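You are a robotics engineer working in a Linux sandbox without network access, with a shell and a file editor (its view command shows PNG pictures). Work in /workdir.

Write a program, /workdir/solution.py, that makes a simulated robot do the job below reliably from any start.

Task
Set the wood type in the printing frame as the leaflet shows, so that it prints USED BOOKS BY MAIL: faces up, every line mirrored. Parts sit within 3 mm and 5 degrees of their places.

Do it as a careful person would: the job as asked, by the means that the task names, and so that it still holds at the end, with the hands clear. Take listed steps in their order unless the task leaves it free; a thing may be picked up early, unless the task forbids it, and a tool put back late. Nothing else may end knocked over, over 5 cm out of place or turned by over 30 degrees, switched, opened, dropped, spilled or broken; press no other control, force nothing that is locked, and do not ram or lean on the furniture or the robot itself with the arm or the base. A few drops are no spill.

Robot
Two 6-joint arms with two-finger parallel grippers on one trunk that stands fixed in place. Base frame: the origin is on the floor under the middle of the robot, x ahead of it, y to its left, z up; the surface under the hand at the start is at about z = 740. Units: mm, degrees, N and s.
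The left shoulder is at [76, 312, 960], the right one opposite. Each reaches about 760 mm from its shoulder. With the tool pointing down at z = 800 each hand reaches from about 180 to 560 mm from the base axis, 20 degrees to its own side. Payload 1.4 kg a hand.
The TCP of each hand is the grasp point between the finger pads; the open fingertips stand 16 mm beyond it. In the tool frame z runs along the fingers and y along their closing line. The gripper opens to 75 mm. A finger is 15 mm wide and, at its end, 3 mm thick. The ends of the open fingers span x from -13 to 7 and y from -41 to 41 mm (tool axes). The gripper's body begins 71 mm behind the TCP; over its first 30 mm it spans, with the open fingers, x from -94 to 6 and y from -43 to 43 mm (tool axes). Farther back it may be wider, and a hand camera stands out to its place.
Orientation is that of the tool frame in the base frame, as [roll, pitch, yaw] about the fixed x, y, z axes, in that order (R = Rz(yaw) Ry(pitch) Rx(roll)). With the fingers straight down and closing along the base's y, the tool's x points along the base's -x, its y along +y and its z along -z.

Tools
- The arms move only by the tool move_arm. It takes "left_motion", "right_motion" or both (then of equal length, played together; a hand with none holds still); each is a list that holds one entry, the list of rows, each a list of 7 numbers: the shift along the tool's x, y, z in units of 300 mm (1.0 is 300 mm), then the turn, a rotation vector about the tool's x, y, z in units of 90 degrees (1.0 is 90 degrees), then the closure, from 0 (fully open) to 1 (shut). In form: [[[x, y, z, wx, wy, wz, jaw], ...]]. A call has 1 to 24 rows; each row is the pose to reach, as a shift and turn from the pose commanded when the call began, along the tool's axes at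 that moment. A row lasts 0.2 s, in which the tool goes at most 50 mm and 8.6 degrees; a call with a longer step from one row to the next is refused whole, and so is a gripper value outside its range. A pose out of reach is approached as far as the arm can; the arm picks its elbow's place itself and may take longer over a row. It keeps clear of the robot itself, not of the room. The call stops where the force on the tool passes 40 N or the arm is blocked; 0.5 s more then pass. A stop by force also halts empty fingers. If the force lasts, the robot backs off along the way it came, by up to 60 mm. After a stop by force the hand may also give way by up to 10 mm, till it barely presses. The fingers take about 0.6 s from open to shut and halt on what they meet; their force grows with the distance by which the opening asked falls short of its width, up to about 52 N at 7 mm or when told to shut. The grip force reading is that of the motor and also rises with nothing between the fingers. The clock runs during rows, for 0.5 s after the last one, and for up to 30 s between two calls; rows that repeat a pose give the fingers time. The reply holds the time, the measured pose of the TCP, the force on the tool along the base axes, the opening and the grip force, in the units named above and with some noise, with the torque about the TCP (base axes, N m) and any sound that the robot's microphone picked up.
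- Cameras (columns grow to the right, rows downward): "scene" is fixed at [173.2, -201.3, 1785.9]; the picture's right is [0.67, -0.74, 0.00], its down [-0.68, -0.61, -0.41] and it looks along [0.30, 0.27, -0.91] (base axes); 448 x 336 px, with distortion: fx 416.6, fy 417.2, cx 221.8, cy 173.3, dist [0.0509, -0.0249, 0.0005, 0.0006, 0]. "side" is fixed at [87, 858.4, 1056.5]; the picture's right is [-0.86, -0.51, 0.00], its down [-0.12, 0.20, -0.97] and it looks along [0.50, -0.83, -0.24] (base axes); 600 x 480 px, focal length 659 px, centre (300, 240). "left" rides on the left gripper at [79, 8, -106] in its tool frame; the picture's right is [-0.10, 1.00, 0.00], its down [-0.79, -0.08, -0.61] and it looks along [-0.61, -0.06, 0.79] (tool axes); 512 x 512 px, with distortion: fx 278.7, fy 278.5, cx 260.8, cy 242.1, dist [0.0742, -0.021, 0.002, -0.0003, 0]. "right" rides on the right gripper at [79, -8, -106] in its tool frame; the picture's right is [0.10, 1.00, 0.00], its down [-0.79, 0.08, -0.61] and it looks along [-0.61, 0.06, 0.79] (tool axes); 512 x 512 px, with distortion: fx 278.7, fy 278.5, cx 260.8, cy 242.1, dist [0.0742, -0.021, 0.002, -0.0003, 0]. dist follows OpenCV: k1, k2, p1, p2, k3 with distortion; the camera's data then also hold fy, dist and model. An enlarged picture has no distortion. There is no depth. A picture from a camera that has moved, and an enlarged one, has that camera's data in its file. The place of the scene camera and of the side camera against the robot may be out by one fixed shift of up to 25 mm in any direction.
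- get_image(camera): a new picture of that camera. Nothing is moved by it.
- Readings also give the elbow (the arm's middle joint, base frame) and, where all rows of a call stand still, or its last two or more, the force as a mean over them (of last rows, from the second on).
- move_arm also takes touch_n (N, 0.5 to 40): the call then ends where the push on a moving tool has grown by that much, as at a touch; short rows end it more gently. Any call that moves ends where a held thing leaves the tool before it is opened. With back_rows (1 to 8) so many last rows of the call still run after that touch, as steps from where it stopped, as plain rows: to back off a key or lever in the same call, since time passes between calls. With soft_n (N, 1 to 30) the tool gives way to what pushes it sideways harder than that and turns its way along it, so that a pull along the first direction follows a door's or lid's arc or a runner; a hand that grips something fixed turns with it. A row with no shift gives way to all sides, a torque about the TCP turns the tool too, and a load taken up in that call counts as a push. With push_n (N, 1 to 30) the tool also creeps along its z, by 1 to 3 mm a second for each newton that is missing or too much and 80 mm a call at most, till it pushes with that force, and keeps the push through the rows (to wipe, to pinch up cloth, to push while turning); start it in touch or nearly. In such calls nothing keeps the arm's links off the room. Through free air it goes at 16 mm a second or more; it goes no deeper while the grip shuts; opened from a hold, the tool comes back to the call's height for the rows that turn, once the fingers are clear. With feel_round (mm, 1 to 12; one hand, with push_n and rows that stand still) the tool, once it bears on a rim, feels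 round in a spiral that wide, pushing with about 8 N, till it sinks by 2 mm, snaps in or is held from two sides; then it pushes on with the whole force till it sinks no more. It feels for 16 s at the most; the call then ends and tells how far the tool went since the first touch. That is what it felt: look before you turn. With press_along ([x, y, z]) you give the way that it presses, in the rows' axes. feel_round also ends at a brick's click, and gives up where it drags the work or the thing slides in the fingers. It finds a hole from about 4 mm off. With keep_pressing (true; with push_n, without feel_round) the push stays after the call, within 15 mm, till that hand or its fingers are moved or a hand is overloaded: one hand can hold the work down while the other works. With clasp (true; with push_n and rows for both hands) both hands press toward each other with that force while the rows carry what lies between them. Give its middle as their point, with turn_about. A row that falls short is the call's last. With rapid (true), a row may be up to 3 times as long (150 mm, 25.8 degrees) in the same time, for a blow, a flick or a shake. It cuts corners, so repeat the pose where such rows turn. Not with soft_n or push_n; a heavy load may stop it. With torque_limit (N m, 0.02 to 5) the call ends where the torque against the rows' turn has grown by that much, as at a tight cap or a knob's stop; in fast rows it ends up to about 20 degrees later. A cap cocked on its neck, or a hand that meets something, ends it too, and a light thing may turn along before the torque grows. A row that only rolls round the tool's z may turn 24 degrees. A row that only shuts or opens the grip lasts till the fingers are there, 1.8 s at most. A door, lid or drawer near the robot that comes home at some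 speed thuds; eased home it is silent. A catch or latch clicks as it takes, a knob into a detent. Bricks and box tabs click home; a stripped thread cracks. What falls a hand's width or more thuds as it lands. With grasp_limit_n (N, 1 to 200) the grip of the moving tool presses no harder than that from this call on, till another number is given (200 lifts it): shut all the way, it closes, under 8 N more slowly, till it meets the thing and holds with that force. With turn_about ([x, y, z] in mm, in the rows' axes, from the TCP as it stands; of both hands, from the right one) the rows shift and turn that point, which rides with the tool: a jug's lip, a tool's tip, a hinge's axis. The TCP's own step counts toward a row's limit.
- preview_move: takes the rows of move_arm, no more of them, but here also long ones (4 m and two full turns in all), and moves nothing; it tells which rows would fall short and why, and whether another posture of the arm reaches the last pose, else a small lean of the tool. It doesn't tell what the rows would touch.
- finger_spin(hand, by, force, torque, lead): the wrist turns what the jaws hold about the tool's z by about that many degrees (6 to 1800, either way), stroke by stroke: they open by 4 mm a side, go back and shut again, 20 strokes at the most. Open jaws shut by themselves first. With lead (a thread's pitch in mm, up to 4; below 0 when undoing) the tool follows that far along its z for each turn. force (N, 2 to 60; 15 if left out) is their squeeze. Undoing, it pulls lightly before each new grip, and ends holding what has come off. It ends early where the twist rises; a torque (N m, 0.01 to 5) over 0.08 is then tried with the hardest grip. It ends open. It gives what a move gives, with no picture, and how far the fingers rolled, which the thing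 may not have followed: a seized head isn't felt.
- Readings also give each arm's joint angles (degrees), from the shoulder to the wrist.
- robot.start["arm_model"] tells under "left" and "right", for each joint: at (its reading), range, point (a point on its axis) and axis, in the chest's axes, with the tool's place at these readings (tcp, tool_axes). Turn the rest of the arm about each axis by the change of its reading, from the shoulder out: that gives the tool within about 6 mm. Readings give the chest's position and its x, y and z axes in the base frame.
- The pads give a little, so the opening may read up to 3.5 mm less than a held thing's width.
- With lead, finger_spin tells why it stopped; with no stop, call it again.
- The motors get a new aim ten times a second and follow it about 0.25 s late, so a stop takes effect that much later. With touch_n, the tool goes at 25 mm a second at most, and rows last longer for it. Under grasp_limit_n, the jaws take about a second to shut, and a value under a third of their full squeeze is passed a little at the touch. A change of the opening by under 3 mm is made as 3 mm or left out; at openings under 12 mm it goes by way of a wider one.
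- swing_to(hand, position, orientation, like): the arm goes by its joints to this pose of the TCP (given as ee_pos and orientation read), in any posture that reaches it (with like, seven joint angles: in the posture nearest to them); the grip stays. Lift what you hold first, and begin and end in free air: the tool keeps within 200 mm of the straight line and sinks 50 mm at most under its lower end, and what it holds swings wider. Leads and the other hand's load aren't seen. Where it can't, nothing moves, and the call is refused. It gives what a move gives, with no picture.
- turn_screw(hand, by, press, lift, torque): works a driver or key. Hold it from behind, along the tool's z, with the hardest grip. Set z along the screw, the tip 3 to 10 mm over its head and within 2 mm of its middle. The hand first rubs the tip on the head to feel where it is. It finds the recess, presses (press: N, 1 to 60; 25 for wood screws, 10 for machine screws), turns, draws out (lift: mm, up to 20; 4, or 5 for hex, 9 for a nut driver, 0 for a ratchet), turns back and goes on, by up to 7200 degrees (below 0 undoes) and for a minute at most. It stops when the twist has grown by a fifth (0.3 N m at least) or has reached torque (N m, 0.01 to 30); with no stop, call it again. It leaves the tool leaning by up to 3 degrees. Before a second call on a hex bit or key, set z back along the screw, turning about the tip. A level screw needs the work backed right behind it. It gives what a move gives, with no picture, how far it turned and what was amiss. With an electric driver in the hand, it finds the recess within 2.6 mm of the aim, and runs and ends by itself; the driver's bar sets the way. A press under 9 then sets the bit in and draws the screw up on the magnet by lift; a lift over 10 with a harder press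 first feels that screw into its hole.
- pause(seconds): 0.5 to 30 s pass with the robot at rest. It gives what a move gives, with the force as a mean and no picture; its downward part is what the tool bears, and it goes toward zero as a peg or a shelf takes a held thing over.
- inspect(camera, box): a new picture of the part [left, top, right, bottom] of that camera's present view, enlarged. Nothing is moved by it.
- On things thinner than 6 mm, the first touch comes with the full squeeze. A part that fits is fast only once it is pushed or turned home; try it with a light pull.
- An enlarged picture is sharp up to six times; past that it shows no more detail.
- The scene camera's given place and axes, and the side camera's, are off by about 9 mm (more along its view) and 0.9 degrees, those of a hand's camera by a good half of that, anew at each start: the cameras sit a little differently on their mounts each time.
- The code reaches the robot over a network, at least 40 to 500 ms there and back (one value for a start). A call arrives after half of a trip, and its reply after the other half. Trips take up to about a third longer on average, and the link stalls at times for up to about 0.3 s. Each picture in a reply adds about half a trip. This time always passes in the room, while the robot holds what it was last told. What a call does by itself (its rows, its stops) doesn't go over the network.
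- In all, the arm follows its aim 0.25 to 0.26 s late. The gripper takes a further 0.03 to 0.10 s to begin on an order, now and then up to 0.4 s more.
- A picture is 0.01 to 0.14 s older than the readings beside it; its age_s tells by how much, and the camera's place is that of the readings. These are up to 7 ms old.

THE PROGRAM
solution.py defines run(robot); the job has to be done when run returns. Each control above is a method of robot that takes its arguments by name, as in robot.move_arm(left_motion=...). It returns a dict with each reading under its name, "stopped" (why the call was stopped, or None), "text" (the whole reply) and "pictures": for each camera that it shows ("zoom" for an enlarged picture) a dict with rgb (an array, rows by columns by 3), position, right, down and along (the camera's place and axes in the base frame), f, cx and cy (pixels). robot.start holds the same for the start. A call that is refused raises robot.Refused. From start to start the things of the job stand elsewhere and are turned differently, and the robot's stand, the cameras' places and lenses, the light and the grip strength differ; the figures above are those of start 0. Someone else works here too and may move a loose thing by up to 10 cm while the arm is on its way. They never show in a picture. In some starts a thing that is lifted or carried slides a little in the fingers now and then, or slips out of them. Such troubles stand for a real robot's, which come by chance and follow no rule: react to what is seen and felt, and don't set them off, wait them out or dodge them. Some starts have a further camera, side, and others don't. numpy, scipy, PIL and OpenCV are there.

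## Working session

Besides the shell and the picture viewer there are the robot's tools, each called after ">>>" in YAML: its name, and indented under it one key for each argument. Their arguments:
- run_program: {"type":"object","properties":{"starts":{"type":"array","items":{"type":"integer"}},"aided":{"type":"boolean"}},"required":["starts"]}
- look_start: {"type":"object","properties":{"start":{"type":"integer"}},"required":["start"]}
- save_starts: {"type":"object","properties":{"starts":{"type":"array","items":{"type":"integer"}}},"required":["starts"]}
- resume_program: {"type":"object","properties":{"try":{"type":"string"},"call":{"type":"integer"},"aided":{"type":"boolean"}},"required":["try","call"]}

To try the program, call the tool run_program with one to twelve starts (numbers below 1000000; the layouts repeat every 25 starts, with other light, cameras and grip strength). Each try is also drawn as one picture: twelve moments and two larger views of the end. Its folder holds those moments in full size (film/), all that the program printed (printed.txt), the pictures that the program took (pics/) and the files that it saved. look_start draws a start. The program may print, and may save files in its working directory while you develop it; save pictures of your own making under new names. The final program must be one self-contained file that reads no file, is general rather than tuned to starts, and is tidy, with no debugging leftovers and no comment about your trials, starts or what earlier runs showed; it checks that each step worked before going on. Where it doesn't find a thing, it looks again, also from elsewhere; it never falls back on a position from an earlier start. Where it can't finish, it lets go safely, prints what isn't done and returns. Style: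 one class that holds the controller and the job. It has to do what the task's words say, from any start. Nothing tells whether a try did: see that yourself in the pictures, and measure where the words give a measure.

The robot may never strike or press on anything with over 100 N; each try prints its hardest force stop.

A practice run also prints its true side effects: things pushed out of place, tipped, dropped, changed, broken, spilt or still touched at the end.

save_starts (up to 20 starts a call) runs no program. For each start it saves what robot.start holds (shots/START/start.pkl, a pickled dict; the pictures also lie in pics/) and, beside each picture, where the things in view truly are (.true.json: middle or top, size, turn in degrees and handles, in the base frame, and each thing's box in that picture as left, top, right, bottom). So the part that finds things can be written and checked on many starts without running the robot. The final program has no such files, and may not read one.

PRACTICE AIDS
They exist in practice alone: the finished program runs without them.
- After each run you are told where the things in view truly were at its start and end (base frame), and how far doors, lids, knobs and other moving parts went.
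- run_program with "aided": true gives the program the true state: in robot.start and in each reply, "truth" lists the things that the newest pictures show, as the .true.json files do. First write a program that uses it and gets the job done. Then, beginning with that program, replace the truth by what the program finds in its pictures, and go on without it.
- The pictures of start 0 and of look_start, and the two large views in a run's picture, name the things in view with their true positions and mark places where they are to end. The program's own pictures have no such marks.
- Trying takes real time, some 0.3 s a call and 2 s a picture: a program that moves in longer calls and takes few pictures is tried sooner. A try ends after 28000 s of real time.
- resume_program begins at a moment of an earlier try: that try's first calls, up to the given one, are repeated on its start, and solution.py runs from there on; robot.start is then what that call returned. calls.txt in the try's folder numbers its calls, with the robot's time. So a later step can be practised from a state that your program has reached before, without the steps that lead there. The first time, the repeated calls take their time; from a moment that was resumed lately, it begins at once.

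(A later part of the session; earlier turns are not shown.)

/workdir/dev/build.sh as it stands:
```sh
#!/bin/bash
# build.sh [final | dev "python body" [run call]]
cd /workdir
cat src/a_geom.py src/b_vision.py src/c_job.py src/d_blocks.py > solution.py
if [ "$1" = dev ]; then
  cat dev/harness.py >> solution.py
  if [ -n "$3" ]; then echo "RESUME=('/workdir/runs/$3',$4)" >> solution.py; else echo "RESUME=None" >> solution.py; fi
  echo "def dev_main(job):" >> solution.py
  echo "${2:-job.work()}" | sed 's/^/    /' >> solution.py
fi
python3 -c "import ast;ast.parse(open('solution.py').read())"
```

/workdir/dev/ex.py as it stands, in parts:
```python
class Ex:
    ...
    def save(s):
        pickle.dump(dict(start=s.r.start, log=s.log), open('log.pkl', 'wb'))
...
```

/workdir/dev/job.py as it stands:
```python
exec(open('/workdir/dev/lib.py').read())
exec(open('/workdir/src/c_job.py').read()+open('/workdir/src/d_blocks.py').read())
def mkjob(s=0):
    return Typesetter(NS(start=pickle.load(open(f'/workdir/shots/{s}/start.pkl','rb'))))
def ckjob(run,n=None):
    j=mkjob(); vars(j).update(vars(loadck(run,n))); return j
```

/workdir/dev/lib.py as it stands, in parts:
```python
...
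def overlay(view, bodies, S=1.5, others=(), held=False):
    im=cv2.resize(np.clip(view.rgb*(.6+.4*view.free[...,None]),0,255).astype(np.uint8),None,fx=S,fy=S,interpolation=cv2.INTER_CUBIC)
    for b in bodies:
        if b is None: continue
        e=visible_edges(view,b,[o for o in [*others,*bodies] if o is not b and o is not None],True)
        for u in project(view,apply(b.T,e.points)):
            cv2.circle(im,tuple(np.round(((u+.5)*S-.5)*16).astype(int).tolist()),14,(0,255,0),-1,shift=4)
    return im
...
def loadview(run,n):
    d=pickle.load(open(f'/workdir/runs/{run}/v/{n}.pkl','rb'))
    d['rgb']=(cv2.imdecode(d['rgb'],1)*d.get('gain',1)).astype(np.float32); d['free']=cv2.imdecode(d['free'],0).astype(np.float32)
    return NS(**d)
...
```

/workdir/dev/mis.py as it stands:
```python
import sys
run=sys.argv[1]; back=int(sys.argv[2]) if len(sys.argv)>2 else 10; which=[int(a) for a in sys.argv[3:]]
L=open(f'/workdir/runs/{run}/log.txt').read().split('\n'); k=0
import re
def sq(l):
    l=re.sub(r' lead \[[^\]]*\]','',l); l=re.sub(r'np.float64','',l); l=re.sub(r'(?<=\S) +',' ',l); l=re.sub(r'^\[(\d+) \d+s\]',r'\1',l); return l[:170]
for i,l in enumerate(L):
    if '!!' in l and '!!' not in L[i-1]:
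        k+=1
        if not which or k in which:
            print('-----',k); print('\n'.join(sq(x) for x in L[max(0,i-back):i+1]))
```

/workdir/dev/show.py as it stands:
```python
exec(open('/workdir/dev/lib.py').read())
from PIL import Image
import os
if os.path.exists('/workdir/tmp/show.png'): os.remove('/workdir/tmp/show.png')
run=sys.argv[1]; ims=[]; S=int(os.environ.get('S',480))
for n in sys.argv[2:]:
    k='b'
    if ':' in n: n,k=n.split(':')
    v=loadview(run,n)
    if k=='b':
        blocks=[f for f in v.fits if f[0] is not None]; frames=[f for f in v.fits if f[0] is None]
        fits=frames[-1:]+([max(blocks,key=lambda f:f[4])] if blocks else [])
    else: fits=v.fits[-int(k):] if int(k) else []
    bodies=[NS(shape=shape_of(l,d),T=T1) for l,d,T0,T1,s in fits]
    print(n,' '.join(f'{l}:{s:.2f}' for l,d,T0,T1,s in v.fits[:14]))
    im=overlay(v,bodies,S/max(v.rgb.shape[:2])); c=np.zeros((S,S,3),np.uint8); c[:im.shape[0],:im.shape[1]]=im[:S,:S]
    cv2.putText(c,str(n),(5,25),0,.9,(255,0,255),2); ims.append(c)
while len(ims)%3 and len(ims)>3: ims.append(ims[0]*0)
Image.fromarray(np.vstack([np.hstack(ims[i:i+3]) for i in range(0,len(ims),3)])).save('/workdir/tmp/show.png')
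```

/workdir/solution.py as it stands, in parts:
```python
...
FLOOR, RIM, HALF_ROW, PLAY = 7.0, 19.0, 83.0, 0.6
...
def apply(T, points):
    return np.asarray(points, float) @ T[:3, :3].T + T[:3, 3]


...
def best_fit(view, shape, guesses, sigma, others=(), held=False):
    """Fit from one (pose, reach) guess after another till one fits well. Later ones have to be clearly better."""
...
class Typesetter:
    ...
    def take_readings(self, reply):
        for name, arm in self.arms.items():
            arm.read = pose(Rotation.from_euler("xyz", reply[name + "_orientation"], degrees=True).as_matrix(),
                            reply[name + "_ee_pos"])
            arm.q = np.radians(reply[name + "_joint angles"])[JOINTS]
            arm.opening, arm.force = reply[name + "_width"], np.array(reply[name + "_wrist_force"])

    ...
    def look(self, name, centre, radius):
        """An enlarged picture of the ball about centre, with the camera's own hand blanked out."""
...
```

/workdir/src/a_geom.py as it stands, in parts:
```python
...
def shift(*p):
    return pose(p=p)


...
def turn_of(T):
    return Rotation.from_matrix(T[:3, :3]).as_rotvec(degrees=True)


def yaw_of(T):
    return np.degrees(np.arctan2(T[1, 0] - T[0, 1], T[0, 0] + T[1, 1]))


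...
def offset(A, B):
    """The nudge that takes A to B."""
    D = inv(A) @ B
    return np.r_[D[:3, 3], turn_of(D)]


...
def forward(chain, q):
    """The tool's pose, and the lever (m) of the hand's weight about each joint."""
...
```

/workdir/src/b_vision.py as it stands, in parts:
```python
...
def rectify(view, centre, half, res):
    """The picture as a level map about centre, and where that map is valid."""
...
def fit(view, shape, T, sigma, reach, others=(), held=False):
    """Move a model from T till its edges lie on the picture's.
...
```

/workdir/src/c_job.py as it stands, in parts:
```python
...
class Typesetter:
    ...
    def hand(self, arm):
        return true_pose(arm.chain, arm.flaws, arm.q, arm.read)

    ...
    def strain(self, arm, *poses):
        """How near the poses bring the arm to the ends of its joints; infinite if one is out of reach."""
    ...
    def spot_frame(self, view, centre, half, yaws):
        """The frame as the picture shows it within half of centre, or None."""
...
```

```bash
cd /workdir && python3 dev/mis.py 020_start3 12
```

```text
----- 1
347 look right [ 464.2 -280.1 753.1] 60 f 736
347 -> True
348 drive right 1 <[ 461.3 -281.9 797.6] ty-86.1 t1.0> miss [-0.2 0.5 -2.1] [ 0.3 0.1 -0.1] F [1.0, -0.3, 0.3] w 63.5
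349 drive right 1 <[ 461.3 -281.9 797.6] ty-86.1 t1.0> miss [ 1.5 -0.5 0.8] [-0.3 -0. -0.1] F [1.0, 0.1, 1.0] w 63.5
350 drive right 1 <[ 461.3 -281.9 797.6] ty-86.1 t1.0> miss [-0.2 -0.5 0.3] [-0.3 0.1 -0.1] F [1.4, 0.3, 0.4] w 63.5
350 sight right {shape=large K T=<[ 461.4 -284.1 741.3] y-86.1 t0.0> score=0.99}
351 look right [ 461.4 -284.1 751.3] 60 f 724
351 -> True
352 drive right 1 <[ 461.3 -283.3 766.9] ty-86.1 t1.0> miss [ 0.4 -0.3 1. ] [-0. -0.3 0.1] F [0.0, -0.4, 0.8] w 63.5
353 drive right 1 <[ 461.3 -283.3 766.9] ty-86.1 t1.0> miss [ 0.4 -0.3 0.9] [-0. -0.3 0.1] F [0.2, -0.3, 0.3] w 63.5
354 grip right (0, 20) 47.5 15.7
355 STOP stopped in row 5 (right hand): the held thing left the tool; the commanded pose is now the measured one
355 !! drive RuntimeError('the right arm stopped: stopped in row 5 (right hand): the held thing left the tool; the commanded pose is now the measured one')
----- 2
427 -> {cost=6.40 way={arm=right hold=<[-2.1 -0. 21.1] ty180.0 t0.5> width=48.00 slack=8 cost=0.69 direct=True} rest=<[324. -94. 740.] y-180.0 t0.0>}
427 pick {shape=large O T=<[ 544.2 -136.3 744.1] y-94.7 t0.7> score=0.99} {arm=right hold=<[-2.1 -0. 21.1] ty180.0 t0.5> width=48.00 slack=8 cost=0.69 direct=True}
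428 grip right ((64.0),) 63.5 0.1
429 drive left 19 <[260. 400. 910.] ty0.0 t0.0> miss [ 1. -1.3 2.7] [0.1 0.2 0.2] F [0.1, -0.4, 0.2] w 57.4
430 drive right 18 <[ 544.2 -138.4 796.3] ty85.3 t0.5> miss [-0.4 -3.3 -1.1] [-0.6 -0. -0.5] F [-1.6, -0.8, 0.1] w 63.5
431 drive right 1 <[ 544.2 -138.4 796.3] ty85.3 t0.5> miss [2.5 1.2 1.3] [ 0.3 -0.4 0.1] F [1.5, 0.3, 0.0] w 63.5
432 drive right 1 <[ 544.2 -138.4 796.3] ty85.3 t0.5> miss [-2.5 -1.1 -1.4] [0.1 0.2 0.1] F [2.9, 0.9, -0.1] w 63.5
433 drive right 1 <[ 544.2 -138.4 796.3] ty85.3 t0.5> miss [2. 1. 2.2] [ 0.4 -0.5 0.2] F [-2.6, -0.8, -1.0] w 63.5
433 sight right {shape=large O T=<[ 544.2 -136.3 744.1] y-94.7 t0.7> score=0.99}
434 look right [ 544.3 -136.4 754.1] 60 f 718
434 -> True
435 STOP stopped in row 3 (right hand): the force on the tool passed its limit at 40 N (the readings are from after the stop); the commanded pose is now the measured one
435 !! drive RuntimeError('the right arm stopped: stopped in row 3 (right hand): the force on the tool passed its limit at 40 N (the readings are from after the stop); th
----- 3
453 drive right 1 <[ 540.7 -136.2 797.4] ty87.0 t0.5> miss [2.5 0.7 3.7] [ 0.3 -0.5 0.3] F [-2.0, -1.0, 0.3] w 63.5
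454 drive right 1 <[ 540.7 -136.2 797.4] ty87.0 t0.5> miss [ 0.1 -0.7 -0.7] [-0.1 0. 0.1] F [-1.7, -1.5, 0.1] w 63.5
454 sight right {shape=large O T=<[ 540.8 -134.3 745.2] y-93.0 t0.0> score=0.99}
455 look right [ 540.8 -134.3 755.2] 60 f 714
455 -> True
456 drive right 1 <[ 541.3 -135.6 765.2] ty86.9 t0.5> miss [-0. -0. 0.5] [-0.1 0.1 -0.1] F [-1.5, -0.8, -0.1] w 63.5
457 drive right 1 <[ 541.3 -135.6 765.2] ty86.9 t0.5> miss [0.1 0. 0.5] [-0.1 0.1 -0.1] F [-0.5, -0.1, 0.0] w 63.5
458 grip right (0, 20) 47.5 15.8
459 drive right 1 <[ 541.5 -135.5 807.3] ty86.8 t0.6> miss [ 0.2 -0.9 -0.5] [ 0.1 -0.3 -0. ] F [-1.9, -0.5, -1.2] w 48.3
459 -> True
459 put_down right <[230. 94. 740.] y-90.0 t0.0>
460 STOP stopped in row 1 (right hand): the held thing left the tool; the commanded pose is now the measured one
460 !! drive RuntimeError('the right arm stopped: stopped in row 1 (right hand): the held thing left the tool; the commanded pose is now the measured one')
----- 4
723 hold [ -0.6 0. -25.3 0.2 13.1 -0.1] score 0.87 23
723 held [ 5.3 -2.4 17.6 -8.9 0.2 -0. ]
723 -> <[380.6 63.4 742. ] y63.8 t0.4>
724 drive right 10 <[440.3 59.3 777.8] ty63.8 t13.3> miss [2.9 0.7 3.7] [ 0.2 -0.5 -0.1] F [-1.0, -1.1, 0.9] w 35.3
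725 look right [440.7 57. 759. ] 90 f 410
725 row [ 2.3 -1.1 1.3 0.6 -0. -0. ] 0.69 7
725 hold [ -0.3 0.1 -25.6 -0.2 12.1 0.1] score 0.88 8
725 held [ 7.4 0.3 8.8 -1. -1.5 -0.1]
726 drive right 1 <[443.3 60. 811.2] ty63.7 t13.6> miss [1.5 0.1 2.1] [ 0.1 -0.2 -0. ] F [2.3, 2.1, -0.7] w 35.3
727 drive right 6 <[442.3 56.7 811.5] ty62.9 t15.1> miss [1. 1.1 1.1] [ 0.5 -0.1 0. ] F [-2.1, -2.4, -0.1] w 35.3
727 align right slot(blank,22,-59) <[ 28. -56.1 46.8] y0.0 t9.0> [2.50,4,4,3,..]
728 look right [440.7 57. 759. ] 90 f 457
728 !! see_row RuntimeError('the frame is no longer where it stood')
----- 5
727 drive right 6 <[442.3 56.7 811.5] ty62.9 t15.1> miss [1. 1.1 1.1] [ 0.5 -0.1 0. ] F [-2.1, -2.4, -0.1] w 35.3
727 align right slot(blank,22,-59) <[ 28. -56.1 46.8] y0.0 t9.0> [2.50,4,4,3,..]
728 look right [440.7 57. 759. ] 90 f 457
728 !! see_row RuntimeError('the frame is no longer where it stood')
728 !! see_held RuntimeError('the frame is no longer where it stood')
728 !! align RuntimeError('the frame is no longer where it stood')
728 !! insert RuntimeError('the frame is no longer where it stood')
728 !! advance RuntimeError('the frame is no longer where it stood')
728 CK take_stock
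728 take_stock
728 free_hands
729 STOP stopped in row 2 (right hand): the force on the tool passed its limit at 40 N (the readings are from after the stop); the commanded pose is now the measured one
729 !! drive RuntimeError('the right arm stopped: stopped in row 2 (right hand): the force on the tool passed its limit at 40 N (the readings are from after the stop); th
----- 6
728 !! advance RuntimeError('the frame is no longer where it stood')
728 CK take_stock
728 take_stock
728 free_hands
729 STOP stopped in row 2 (right hand): the force on the tool passed its limit at 40 N (the readings are from after the stop); the commanded pose is now the measured one
729 !! drive RuntimeError('the right arm stopped: stopped in row 2 (right hand): the force on the tool passed its limit at 40 N (the readings are from after the stop); th
729 !! free_hands RuntimeError('the right arm stopped: stopped in row 2 (right hand): the force on the tool passed its limit at 40 N (the readings are from after the stop
729 !! take_stock RuntimeError('the right arm stopped: stopped in row 2 (right hand): the force on the tool passed its limit at 40 N (the readings are from after the stop
729 CK take_stock
729 take_stock
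729 free_hands
730 STOP stopped in row 3 (right hand): the force on the tool passed its limit at 40 N (the readings are from after the stop); the commanded pose is now the measured one
730 !! drive RuntimeError('the right arm stopped: stopped in row 3 (right hand): the force on the tool passed its limit at 40 N (the readings are from after the stop); th
----- 7
729 !! take_stock RuntimeError('the right arm stopped: stopped in row 2 (right hand): the force on the tool passed its limit at 40 N (the readings are from after the stop
729 CK take_stock
729 take_stock
729 free_hands
730 STOP stopped in row 3 (right hand): the force on the tool passed its limit at 40 N (the readings are from after the stop); the commanded pose is now the measured one
730 !! drive RuntimeError('the right arm stopped: stopped in row 3 (right hand): the force on the tool passed its limit at 40 N (the readings are from after the stop); th
730 !! free_hands RuntimeError('the right arm stopped: stopped in row 3 (right hand): the force on the tool passed its limit at 40 N (the readings are from after the stop
730 !! take_stock RuntimeError('the right arm stopped: stopped in row 3 (right hand): the force on the tool passed its limit at 40 N (the readings are from after the stop
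730 CK take_stock
730 take_stock
730 free_hands
731 STOP stopped in row 2 (right hand): the force on the tool passed its limit at 40 N (the readings are from after the stop); the commanded pose is now the measured one
731 !! drive RuntimeError('the right arm stopped: stopped in row 2 (right hand): the force on the tool passed its limit at 40 N (the readings are from after the stop); th
----- 8
730 !! take_stock RuntimeError('the right arm stopped: stopped in row 3 (right hand): the force on the tool passed its limit at 40 N (the readings are from after the stop
730 CK take_stock
730 take_stock
730 free_hands
731 STOP stopped in row 2 (right hand): the force on the tool passed its limit at 40 N (the readings are from after the stop); the commanded pose is now the measured one
731 !! drive RuntimeError('the right arm stopped: stopped in row 2 (right hand): the force on the tool passed its limit at 40 N (the readings are from after the stop); th
731 !! free_hands RuntimeError('the right arm stopped: stopped in row 2 (right hand): the force on the tool passed its limit at 40 N (the readings are from after the stop
731 !! take_stock RuntimeError('the right arm stopped: stopped in row 2 (right hand): the force on the tool passed its limit at 40 N (the readings are from after the stop
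731 CK take_stock
731 take_stock
731 free_hands
732 STOP stopped in row 3 (right hand): the force on the tool passed its limit at 40 N (the readings are from after the stop); the commanded pose is now the measured one
732 !! drive RuntimeError('the right arm stopped: stopped in row 3 (right hand): the force on the tool passed its limit at 40 N (the readings are from after the stop); th
```

```bash
cd /workdir && grep -n '^\[\(43[4-9]\|72[4-9]\|73[0-9]\) ' runs/020_start3/log.txt | grep -v '!!\|CK\|seat slot' | cut -c1-250; sed -n '433,437p;727,735p' runs/020_start3/calls.txt | cut -c1-300; ls runs/020_start3/film; S=520 python3 dev/show.py 020_start3 434:0 725 728:1
```

```text
888:[434 725s]    look right [ 544.3 -136.4  754.1] 60 f 718
889:[434 725s]    -> True
890:[435 727s]       STOP stopped in row 3 (right hand): the force on the tool passed its limit at 40 N (the readings are from after the stop); the commanded pose is now the measured one
895:[435 727s] take_stock
896:[435 727s]  free_hands
897:[436 728s]   grip right (69.5,) 69.5 0.4
898:[437 730s]   drive right 1 <[ 560.2 -132.9  804.5] ty87.2 t3.4> miss [2.  3.2 2.9] [ 1.  -1.1  0.1] lead [-2.2 -2.9 -4.9 -1.2  1.3 -0.1] F [-0.9, 0.0, -0.8] w 69.5
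899:[437 730s]  find_frame
900:[438 734s]   drive right 18 <[ 260. -400.  910.] ty0.0 t0.0> miss [ -1.6  -0.4 -13.9] [-0.1  0.1 -0. ] lead [-0.6 -2.4  9.  -1.2  1.2 -0.1] F [1.1, -0.6, 0.1] w 69.5
901:[439 734s]   look scene [430.   0. 740.] 300 f 605
902:[439 734s]   spot_frame view [430.   0. 740.] 240 range(0, 360, 6)
903:[439 734s]    -> {T=<[379.1  61.4 735.3] y63.7 t1.0> score=0.86}
1528:[724 1203s]   drive right 10 <[440.3  59.3 777.8] ty63.8 t13.3> miss [2.9 0.7 3.7] [ 0.2 -0.5 -0.1] lead [ 1.4  0.8  2.8  0.2 -0.1 -0.1] F [-1.0, -1.1, 0.9] w 35.3
1529:[725 1203s]     look right [440.7  57.  759. ] 90 f 410
1530:[725 1203s]    row [ 2.3 -1.1  1.3  0.6 -0.  -0. ] 0.69 7
1531:[725 1203s]    hold [ -0.3   0.1 -25.6  -0.2  12.1   0.1] score 0.88 8
1532:[725 1203s]   held [ 7.4  0.3  8.8 -1.  -1.5 -0.1]
1533:[726 1207s]   drive right 1 <[443.3  60.  811.2] ty63.7 t13.6> miss [1.5 0.1 2.1] [ 0.1 -0.2 -0. ] lead [ 0.   0.8  0.6  0.1  0.1 -0. ] F [2.3, 2.1, -0.7] w 35.3
1534:[727 1210s]   drive right 6 <[442.3  56.7 811.5] ty62.9 t15.1> miss [1.  1.1 1.1] [ 0.5 -0.1  0. ] lead [-0.9 -0.2 -0.5 -0.4  0.1 -0.1] F [-2.1, -2.4, -0.1] w 35.3
1535:[727 1210s]   align right slot(blank,22,-59) <[ 28.  -56.1  46.8] y0.0 t9.0> [2.50,4,4,3,..]
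1536:[728 1210s]      look right [440.7  57.  759. ] 90 f 457
1543:[728 1210s] take_stock
1544:[728 1210s]  free_hands
1545:[729 1214s]       STOP stopped in row 2 (right hand): the force on the tool passed its limit at 40 N (the readings are from after the stop); the commanded pose is now the measured one
1550:[729 1214s] take_stock
1551:[729 1214s]  free_hands
1552:[730 1215s]       STOP stopped in row 3 (right hand): the force on the tool passed its limit at 40 N (the readings are from after the stop); the commanded pose is now the measured one
1557:[730 1215s] take_stock
1558:[730 1215s]  free_hands
1559:[731 1216s]       STOP stopped in row 2 (right hand): the force on the tool passed its limit at 40 N (the readings are from after the stop); the commanded pose is now the measured one
1564:[731 1216s] take_stock
1565:[731 1216s]  free_hands
1566:[732 1218s]       STOP stopped in row 3 (right hand): the force on the tool passed its limit at 40 N (the readings are from after the stop); the commanded pose is now the measured one
1571:[732 1218s] take_stock
1572:[732 1218s]  free_hands
1573:[733 1219s]   drive right 1 <[420.5  41.5 815.4] ty62.4 t12.7> miss [ 7.4  8.  -5.2] [ 2.3 -2.6  0.2] lead [-8.3 -8.3  3.5 -2.7  2.7 -0.3] F [-23.6, -21.8, -5.6] w 35.3
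1574:[733 1219s]   put_down right <[230.   94.  740.1] y90.0 t0.2>
1575:[734 1224s]    drive right 13 <[230.1  88.9 796.1] ty90.0 t12.1> miss [-5.2 -2.1 -6.8] [-0.9  1.3 -0.2] lead [-3.  -6.1 10.9 -1.8  1.3 -0.2] F [0.6, 1.0, 0.9] w 35.3
1576:[735 1225s]    drive right 1 <[230.1  88.9 796.1] ty90.0 t12.1> miss [-2.1 -4.6 -4.9] [-0.4  0.4 -0.2] lead [-1.  -1.4 16.  -1.3  1.  -0.1] F [0.7, 0.6, -1.4] w 35.3
1577:[736 1227s]    drive right 1 <[230.1  88.9 796.1] ty90.0 t12.1> miss [2.3 1.4 1.4] [ 0.2 -0.5  0.2] lead [-3.2 -2.7 14.5 -1.5  1.5 -0.2] F [-0.7, -0.6, -0.5] w 35.3
1578:[737 1228s]    drive right 1 <[230.1  88.9 796.1] ty90.0 t12.1> miss [ 0.6  0.1 -0.5] [0.3 0.1 0.2] lead [-3.8 -2.7 15.1 -1.7  1.4 -0.5] F [-0.1, 0.8, 0.1] w 35.3
1579:[738 1228s]    look right [230.7  92.3 780.9] 50 f 749
1580:[738 1228s]    hold [  2.5  -0.  -15.6  -0.5   6.9   0.8] score 0.78 16
1581:[739 1230s]    drive right 1 <[230.   89.7 756. ] ty89.3 t6.9> miss [0.5 1.4 3.4] [ 0.2 -0.1 -0. ] lead [-3.8 -2.7 15.1 -1.7  1.4 -0.5] F [-0.5, -0.9, 5.1] w 35.3
1582:[739 1230s]    release right 8
433 725.3 s move_arm
434 725.4 s inspect
435 727.2 s move_arm
436 728.3 s move_arm
437 729.7 s move_arm
727 1209.9 s move_arm
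728 1210.0 s inspect
729 1213.6 s move_arm
730 1215.2 s move_arm
731 1216.4 s move_arm
732 1218.0 s move_arm
733 1219.3 s move_arm
734 1223.8 s move_arm
735 1225.2 s move_arm
00_0s.png
01_45s.png
02_103s.png
03_148s.png
04_246s.png
05_338s.png
06_527s.png
07_724s.png
08_894s.png
09_1044s.png
10_1290s.png
11_1440s.png
434 O:0.99
725 None:0.68 None:0.68 None:0.56 None:0.69 None:0.34 None:0.69 None:0.69  :0.88
728 None:0.17 None:0.17 None:0.11 None:0.19 None:0.10 None:0.13 None:0.30
```

View /workdir/tmp/show.png

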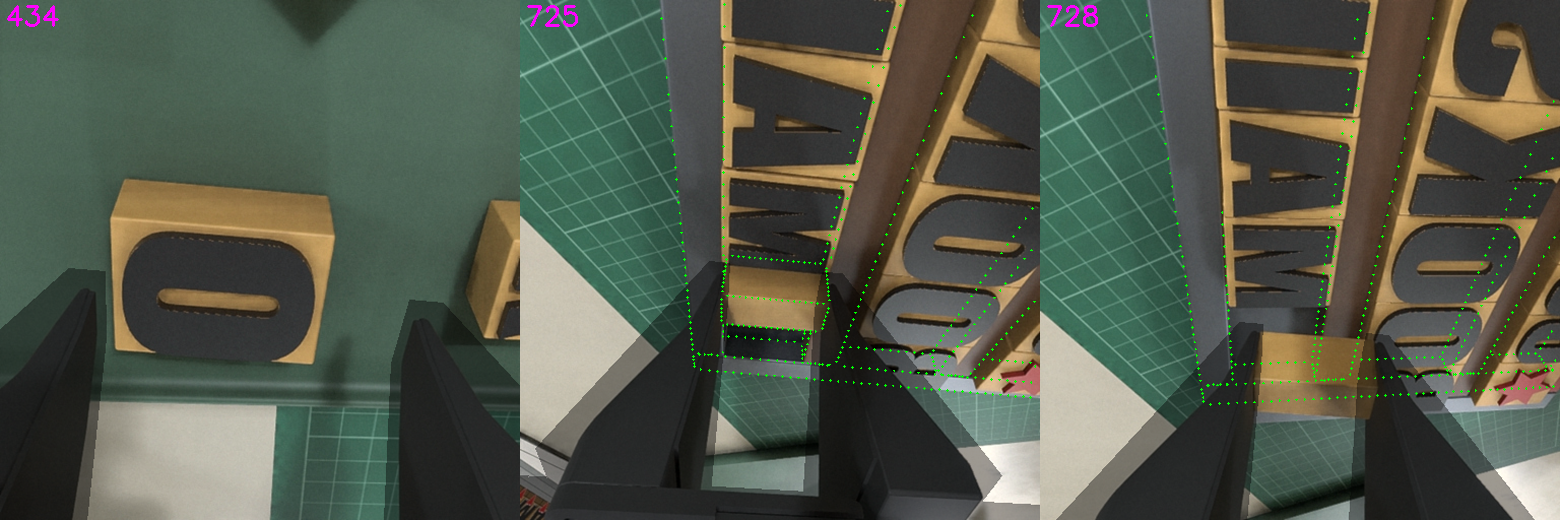

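```bash
cd /workdir && cat > dev/t24.py <<'EOF'
exec(open('/workdir/dev/job.py').read())
run='020_start3'
ns=sorted(int(f.split('_')[-1][:-4]) for f in glob.glob(f'/workdir/runs/{run}/ck_*.pkl'))
print(ns)
for n in (435,728,729,730,731,732):
    j=ckjob(run,n); a=j.arms['right']
    print(n,np.degrees(a.q),a.read[:3,3],j.hand(a)[:3,3],'F',a.force,'lead',a.lead,j.strain(a,j.hand(a)))
print(np.degrees(a.chain.limits).T, a.flaws)
def jac(chain,q):
    T0=forward(chain,q)[0]; J=[]
    for k in range(6):
        d=np.zeros(6); d[k]=1e-4; T=forward(chain,q+d)[0]
        J.append(np.r_[(T[:3,3]-T0[:3,3])/1000,np.radians(turn_of(T@inv(T0)))]/1e-4)
    return np.array(J).T
for n in (435,728):
    j=ckjob(run,n); a=j.arms['right']; print(inv(jac(a.chain,a.q).T)[:3])
print(a.chain.points,a.chain.axes)
EOF
python3 dev/t24.py
```

```text
[0, 19, 52, 78, 101, 111, 127, 135, 148, 159, 177, 191, 206, 219, 234, 247, 262, 281, 291, 306, 322, 329, 343, 355, 360, 361, 370, 381, 400, 412, 427, 435, 440, 441, 448, 460, 465, 466, 473, 491, 504, 520, 532, 554, 575, 583, 600, 618, 625, 638, 652, 666, 684, 692, 704, 715, 728, 729, 730, 731, 732, 745, 746, 751, 760, 775, 793, 805, 820, 834, 847, 852]
435 [ 24.2  76.1  28.8  69.5  92.7 -61.6] [ 563.  -124.6  779.1] [ 554.75 -137.09  774.2 ] F [-3.3 -1.4 -1.4] lead [-0.35  0.29 -1.58 -0.22  0.26  0.04] 0.4861753671381902
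728 [ 41.6  72.5  26.4  67.6  76.8 -18.9] [446.5  75.6 818.8] [443.33  57.79 812.6 ] F [-2.1 -2.4 -0.1] lead [-0.89 -0.17 -0.49 -0.38  0.14 -0.12] 0.6094400976686589
729 [ 41.7  72.6  29.9  68.1  76.8 -18.9] [433.8  65.4 801.4] [430.41  47.54 796.71] F [ 2.4  1.4 -0.3] lead [-0.89 -0.17 -0.49 -0.38  0.14 -0.12] 0.4682451657690343
730 [ 41.9  72.5  29.1  69.5  76.9 -18.8] [431.1  65.  806. ] [427.78  47.13 801.48] F [2.9 2.2 0.1] lead [-0.89 -0.17 -0.49 -0.38  0.14 -0.12] 0.4789104545732664
731 [ 42.   74.8  26.8  71.4  77.1 -18.8] [427.1  61.4 796. ] [423.79  43.54 792.22] F [-4.8 -5.6  4.1] lead [-0.89 -0.17 -0.49 -0.38  0.14 -0.12] 0.5660289887400196
732 [ 42.1  74.8  27.5  71.7  77.4 -18.8] [423.8  59.4 793.4] [420.49  41.54 789.96] F [-8.2 -6.8 -2.1] lead [-0.89 -0.17 -0.49 -0.38  0.14 -0.12] 0.5532943682644009
[[-148.  -88.    2.  -88.    2. -118.]
 [ 173.  118.  175.   88.  178.  118.]] [-0.49 -0.    0.63  5.08 -0.08 -1.96 -0.01 -1.38 -1.19  9.26  0.68 -4.55]
[[ -0.76  13.28 -26.77  13.46  -0.07  -0.76]
 [  1.7    6.06 -12.23   6.25   0.17   1.7 ]
 [  0.    -0.29  -3.38   3.67   0.    -0.  ]]
[[ -1.23  13.26 -26.56  13.58  -0.29  -1.23]
 [  1.38  11.05 -22.1   10.73   0.32   1.38]
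 [  0.     1.46  -6.91   5.45   0.     0.  ]]
[[  59.88 -300.12  919.1 ]
 [  77.98 -308.63  960.  ]
 [  99.97 -318.94 1222.9 ]
 [ 328.13 -426.13 1231.9 ]
 [ 363.92 -442.95 1158.  ]
 [ 328.13 -426.43 1122.6 ]] [[ 0.    0.    1.  ]
 [ 0.43  0.91  0.  ]
 [ 0.43  0.91  0.  ]
 [ 0.43  0.91  0.  ]
 [-0.91  0.43 -0.  ]
 [-0.   -0.01 -1.  ]]
```

View /workdir/runs/020_start3/film/07_724s.png

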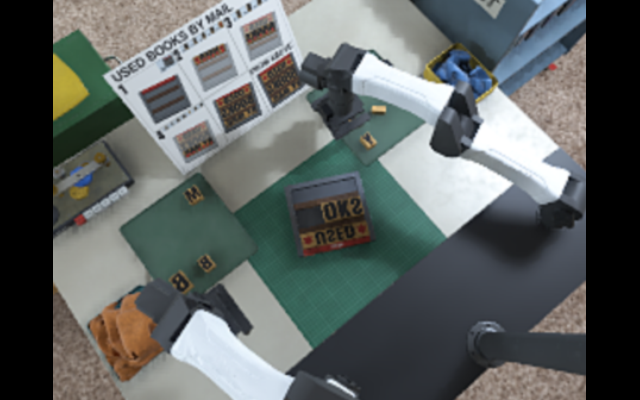

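```bash
cd /workdir && cat > dev/t25.py <<'EOF'
exec(open('/workdir/dev/job.py').read())
from PIL import Image
run='020_start3'; j=ckjob(run,715); ims=[]
for n in (717,720,723,725,728):
    try: v=loadview(run,n)
    except Exception: continue
    b=j.spot_frame(v,j.frame.T[:3,3],25,[yaw_of(j.frame.T)])
    best=max((fit(v,j.frame.shape,j.frame.T@shift(x,y,0),[4,4,3,.5,.5,1],4) for x in (-10,-5,0,5,10) for y in (-10,-5,0,5,10)),key=lambda b:b.score)
    print(n,b and offset(j.frame.T,b.T),offset(j.frame.T,best.T),best.score,best.T[:3,3])
EOF
python3 dev/t25.py; grep -n '^\[\(71[5-9]\|72[0-4]\|74[0-6]\) ' runs/020_start3/log.txt | grep -v '!!\|CK\|seat slot' | cut -c1-220
```

```text
720 None [ 1.5  -1.96  1.45  0.34 -0.05 -0.2 ] 0.7890545698894244 [380.56  63.03 741.47]
723 None [ 1.88 -1.79  1.99  0.34 -0.18 -0.17] 0.7518598334313916 [380.57  63.45 742.01]
725 None [ 2.34 -1.14  1.28  0.61 -0.04 -0.02] 0.6913250408350238 [380.19  64.15 741.3 ]
728 None [-1.   -7.44  5.13  0.27  0.04  0.55] 0.28546402968869583 [384.38  58.38 745.15]
1506:[715 1183s]   drive right 1 <[ 512.3 -219.5  811.9] ty-44.0 t11.3> miss [-0.8 -1.8 -3.2] [-0.3  0.2  0.1] lead [ 2.2  1.3  1.9 -0.1 -0.1  0.2] F [-1.0, -0.4, -0.2] w 35.3
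1507:[715 1183s]   -> True
1509:[715 1183s]  insert right slot(blank,22,-59)
1510:[716 1188s]   drive right 18 <[439.8  58.7 812.4] ty64.8 t14.2> miss [1.7 0.7 2.4] [-0.1 -0.4  0.1] lead [ 0.6  0.7 -0.4  0.   0.2  0.1] F [-0.5, 0.2, 0.7] w 35.3
1511:[717 1190s]   drive right 1 <[439.8  58.7 812.4] ty64.8 t14.2> miss [-0.3 -0.5 -2.7] [-0.1  0.2  0.1] lead [0.9 1.3 2.4 0.1 0.  0.1] F [2.0, 0.4, 0.9] w 35.3
1512:[718 1191s]   drive right 1 <[439.8  58.7 812.4] ty64.8 t14.2> miss [0.9 1.9 2.3] [ 0.2 -0.1  0. ] lead [ 0.1 -0.5  0.1 -0.1  0.1  0. ] F [-1.7, -1.2, 0.9] w 35.3
1513:[719 1192s]   drive right 1 <[439.8  58.7 812.4] ty64.8 t14.2> miss [-0.2 -0.8 -0.3] [ 0.1  0.1 -0. ] lead [ 0.3  0.3  0.4 -0.2  0.   0. ] F [-0.3, -1.2, -0.1] w 35.3
1514:[719 1192s]   align right slot(blank,22,-59) <[ 28.  -61.1  46.8] y0.0 t9.0> [2.50,4,4,3,..]
1515:[720 1192s]      look right [440.7  57.  759. ] 90 f 469
1516:[720 1192s]     row [ 1.5 -2.   1.5  0.3 -0.  -0.2] 0.8 7
1517:[720 1192s]     hold [ -0.7   0.  -25.5  -0.   13.    0.1] score 0.85 8
1518:[720 1192s]    held [ 3.3 -0.2 39.1 -9.3  1.9  0.1]
1519:[720 1192s]    -> <[380.6  63.  741.5] y63.7 t0.3>
1520:[721 1196s]   drive right 1 <[442.3  58.2 790.6] ty64.6 t15.6> miss [-0.6 -0.5 -2.2] [-0.3  0.1  0. ] lead [ 1.   0.9  2.8  0.1 -0.1  0. ] F [-1.2, -0.6, -0.3] w 35.3
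1521:[722 1197s]   drive right 1 <[442.3  58.2 790.6] ty64.6 t15.6> miss [-0.3  0.2  0.2] [-0.  -0.1  0.1] lead [ 1.4  0.8  2.8  0.2 -0.1 -0.1] F [-0.9, 0.5, -0.6] w 35.3
1522:[722 1197s]   align right slot(blank,22,-59) <[ 28.  -61.1  24.8] y0.0 t9.0> [1.50,1.20,1.20,1.50,..]
1523:[723 1197s]      look right [440.7  57.  759. ] 90 f 430
1524:[723 1197s]     row [ 1.9 -1.8  2.   0.4 -0.2 -0.2] 0.75 7
1525:[723 1197s]     hold [ -0.6   0.  -25.3   0.2  13.1  -0.1] score 0.87 23
1526:[723 1197s]    held [ 5.3 -2.4 17.6 -8.9  0.2 -0. ]
1527:[723 1197s]    -> <[380.6  63.4 742. ] y63.8 t0.4>
1528:[724 1203s]   drive right 10 <[440.3  59.3 777.8] ty63.8 t13.3> miss [2.9 0.7 3.7] [ 0.2 -0.5 -0.1] lead [ 1.4  0.8  2.8  0.2 -0.1 -0.1] F [-1.0, -1.1, 0.9] w 35.3
1583:[740 1231s]     grip right (np.float64(52.0),) 52.4 0.1
1584:[741 1233s]     drive right 1 <[234.1  91.8 803.3] ty89.3 t6.9> miss [ 0.6  1.  -1.3] [-0.1  0.   0. ] lead [-4.3 -3.6 16.5 -1.6  1.4 -0.5] F [0.1, 0.2, -0.2] w 52.4
1585:[741 1233s]  find_frame
1586:[743 1239s]   drive right 17 <[ 260. -400.  910.] ty0.0 t0.0> miss [ -1.   -1.9 -10.1] [-0.  -0.4  0.2] lead [-3.2 -1.4 26.4 -1.5  1.7 -0.7] F [0.6, 0.2, -0.8] w 52.4
1587:[744 1239s]   look scene [430.   0. 740.] 300 f 605
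1588:[744 1239s]   spot_frame view [430.   0. 740.] 240 range(0, 360, 6)
1589:[744 1239s]    -> {T=<[379.3  61.6 735.5] y63.8 t0.8> score=0.87}
1590:[745 1239s]   look scene [379.3  61.6 735.5] 150 f 1194
1591:[745 1239s]   spot_frame view [379.3  61.6 735.5] 15 [63.81]
1592:[745 1239s]    -> {T=<[379.   62.4 738. ] y63.8 t0.3> score=0.92}
1594:[745 1239s]  proofread
1595:[746 1239s]   look scene [378.1  62.6 740. ] 145 f 1231
1596:[746 1239s]   spot_frame view [378.1  62.6 740. ] 15 [63.92]
1597:[746 1239s]    -> {T=<[379.   62.5 738.1] y63.8 t0.4> score=0.90}
1617:[746 1239s]  survey
```

```bash
cd /workdir && cat > dev/t25.py <<'EOF'
exec(open('/workdir/dev/job.py').read())
from PIL import Image
run='020_start3'; j=ckjob(run,715); ims=[]
for n in (720,728):
    v=loadview(run,n); print(v.read[:3,3],v.T[:3,3])
    T=j.frame.T@shift(1.5,-2,1.5)
    ims.append(overlay(v,[NS(shape=j.frame.shape,T=T)],1.4))
    if n==728:
        best=max((fit(v,j.frame.shape,T@shift(x,y,z),[8,8,8,3,3,3],6) for x in (-20,-10,0,10,20) for y in (-6,0,6) for z in (-8,0,8)),key=lambda b:b.score)
        print(offset(T,best.T),best.score); ims.append(overlay(v,[best],1.4))
Image.fromarray(np.hstack(ims)).save('/workdir/tmp/show.png')
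EOF
python3 dev/t25.py
```

```text
[384.9 -12.7 898.9] [390.83 -29.61 901.92]
[413.5 -27.8 894.3] [418.12 -44.2  896.3 ]
[14.15 -5.15  3.78  0.7  -0.44  0.13] 0.762726266168346
```

View /workdir/tmp/show.png

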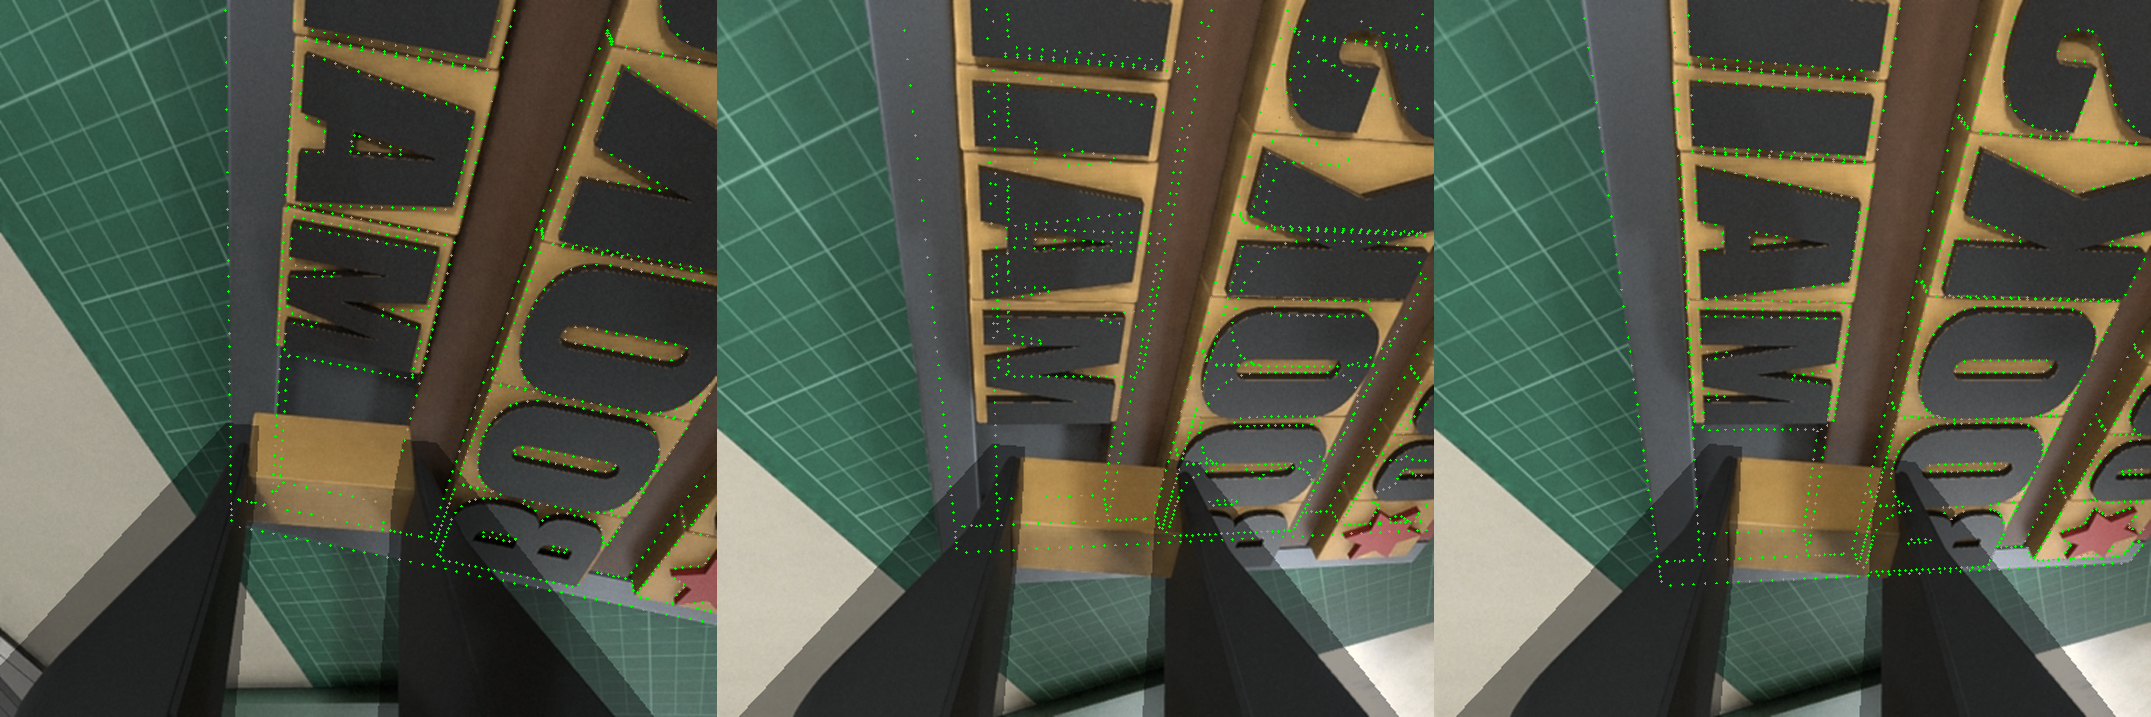

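```bash
cd /workdir && cat > dev/t26.py <<'EOF'
exec(open('/workdir/dev/job.py').read())
run='020_start3'; j=ckjob(run,728); a=j.arms['right']; v=loadview(run,728)
print((a.read@a.eye)[:3,3], v.read[:3,3], a.command[:3,3], a.read[:3,3])
EOF
python3 dev/t26.py; ls runs/020_start3/pics | tail -3; ls runs/020_start3/pics | grep '^72[5-9]'; cat runs/020_start3/pics/728*.json; cat runs/020_start3/pics/725*.json
```

```text
[413.92 -28.46 894.84] [413.5 -27.8 894.3] [445.61  75.43 818.31] [446.5  75.6 818.8]
909_zoom.png
912_zoom.json
912_zoom.png
726_zoom.json
726_zoom.pngcat: 'runs/020_start3/pics/728*.json': No such file or directory
cat: 'runs/020_start3/pics/725*.json': No such file or directory
```

```bash
cd /workdir && cat > dev/t26.py <<'EOF'
exec(open('/workdir/dev/job.py').read())
from PIL import Image
run='020_start3'; ims=[]
for n in (720,725,728):
    v=loadview(run,n); im,_=rectify(v,np.array([470,50,740.]),150,.5); im=np.clip(im*1.3,0,255).astype(np.uint8)[::-1].copy()
    for k in range(0,601,100): cv2.line(im,(k,0),(k,600),(255,0,255),1); cv2.line(im,(0,k),(600,k),(255,0,255),1)
    ims.append(im)
Image.fromarray(np.hstack(ims)).save('/workdir/tmp/show.png')
EOF
python3 dev/t26.py; python3 - <<'EOF'
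import json,glob
for f in sorted(glob.glob('/workdir/runs/020_start3/pics/*.json'))[-3:]: print(f,json.load(open(f)))
EOF
```

```text
/workdir/runs/020_start3/pics/907_zoom.json {'position': [428.8, 19.3, 904.0], 'right': [-0.8728, 0.4878, 0.0175], 'down': [0.3876, 0.671, 0.6321], 'along': [0.2966, 0.5585, -0.7746], 'f': 488.1, 'cx': 244.6, 'cy': 316.8, 'age_s': 0.048}
/workdir/runs/020_start3/pics/909_zoom.json {'position': [196.2, 241.3, 1777.3], 'right': [-0.6257, -0.78, 0.0], 'down': [-0.7522, 0.6033, -0.265], 'along': [0.2067, -0.1658, -0.9642], 'f': 1230.6, 'cx': 190.7, 'cy': 145.0, 'age_s': 0.044}
/workdir/runs/020_start3/pics/912_zoom.json {'position': [446.1, 99.8, 977.1], 'right': [0.9956, -0.0936, 0.0011], 'down': [-0.0741, -0.7821, 0.6186], 'along': [-0.057, -0.616, -0.7857], 'f': 498.1, 'cx': 232.5, 'cy': 417.6, 'age_s': 0.035}
```

View /workdir/tmp/show.png

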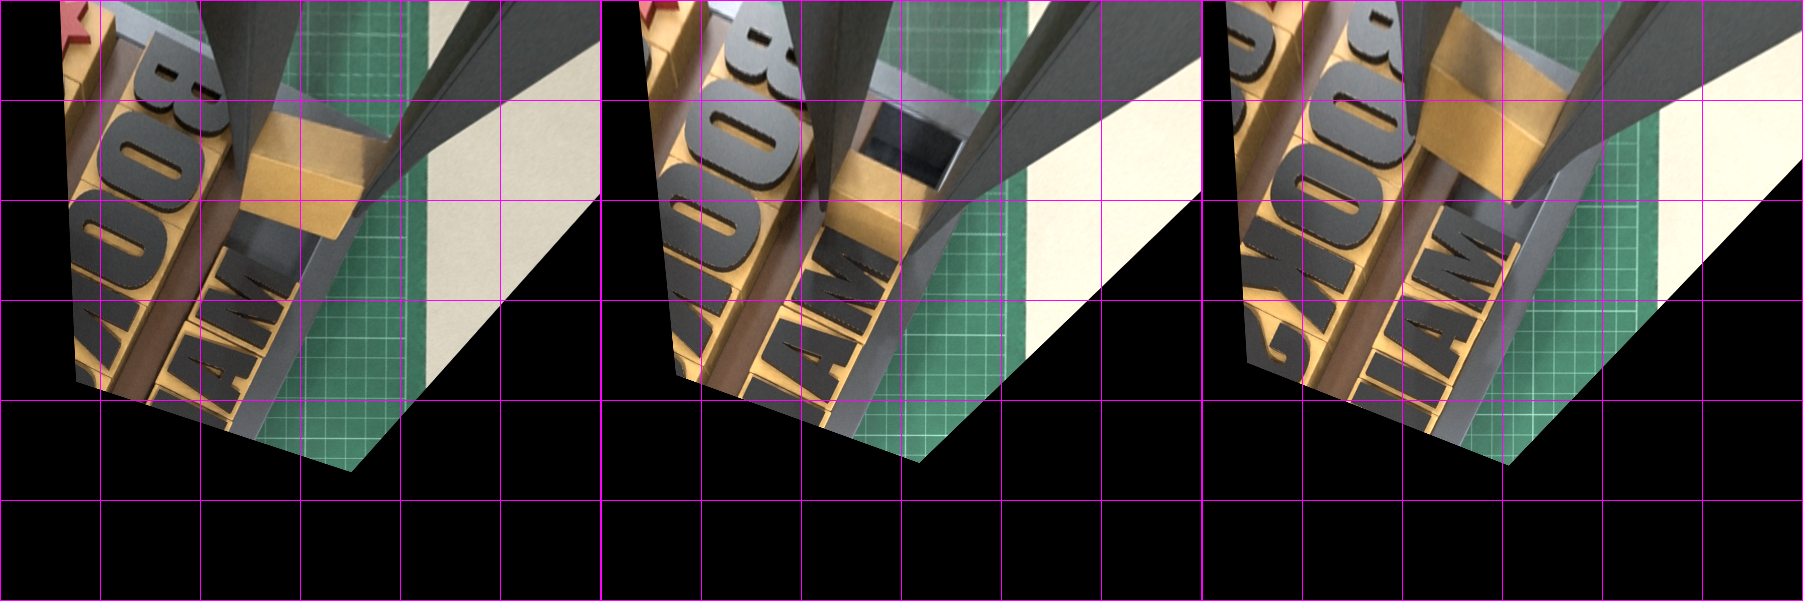

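```bash
cd /workdir && cp solution.py tmp/sol_020.py && cat > tmp/body.py <<'EOF'
from PIL import Image
a=job.arms['right']
def show(tag):
    r=job.robot.pause(seconds=1.0); job.take_readings(r)
    print(tag, r['right_ee_pos'], r['right_joint angles'], r['right_wrist_force'], r['right_wrist_torque'], r['right_elbow'], r['chest position'])
    v=job.look('right', apply(job.frame.T,[22,-59,RIM]), 90)
    b=best_fit(v,job.frame.shape,[(job.frame.T@shift(x,y,0),6) for x,y in ((0,0),(15,-7),(8,-4))],[8,8,8,3,3,3]); print('   ',offset(job.frame.T,b.T),b.score)
show('a'); show('b')
for c in ('scene','side'):
    if c in job.robot.get_image(camera='scene')['pictures'] or c=='side':
        try: Image.fromarray(job.robot.get_image(camera=c)['pictures'][c]['rgb']).save(f'dbg_{c}.png')
        except Exception as e: print(e)
Image.fromarray(job.robot.inspect(camera='scene',box=[150,20,448,300])['pictures']['zoom']['rgb']).save('dbg_zoom.png')
for k in range(3):
    r=job.robot.move_arm(right_motion=[[[0,0,-.01,0,0,0,a.jaw]]*3]); print(r['text'][:700]); show('up')
EOF
dev/build.sh dev "$(cat tmp/body.py)" 020_start3 728
```

```text
(no output)
```

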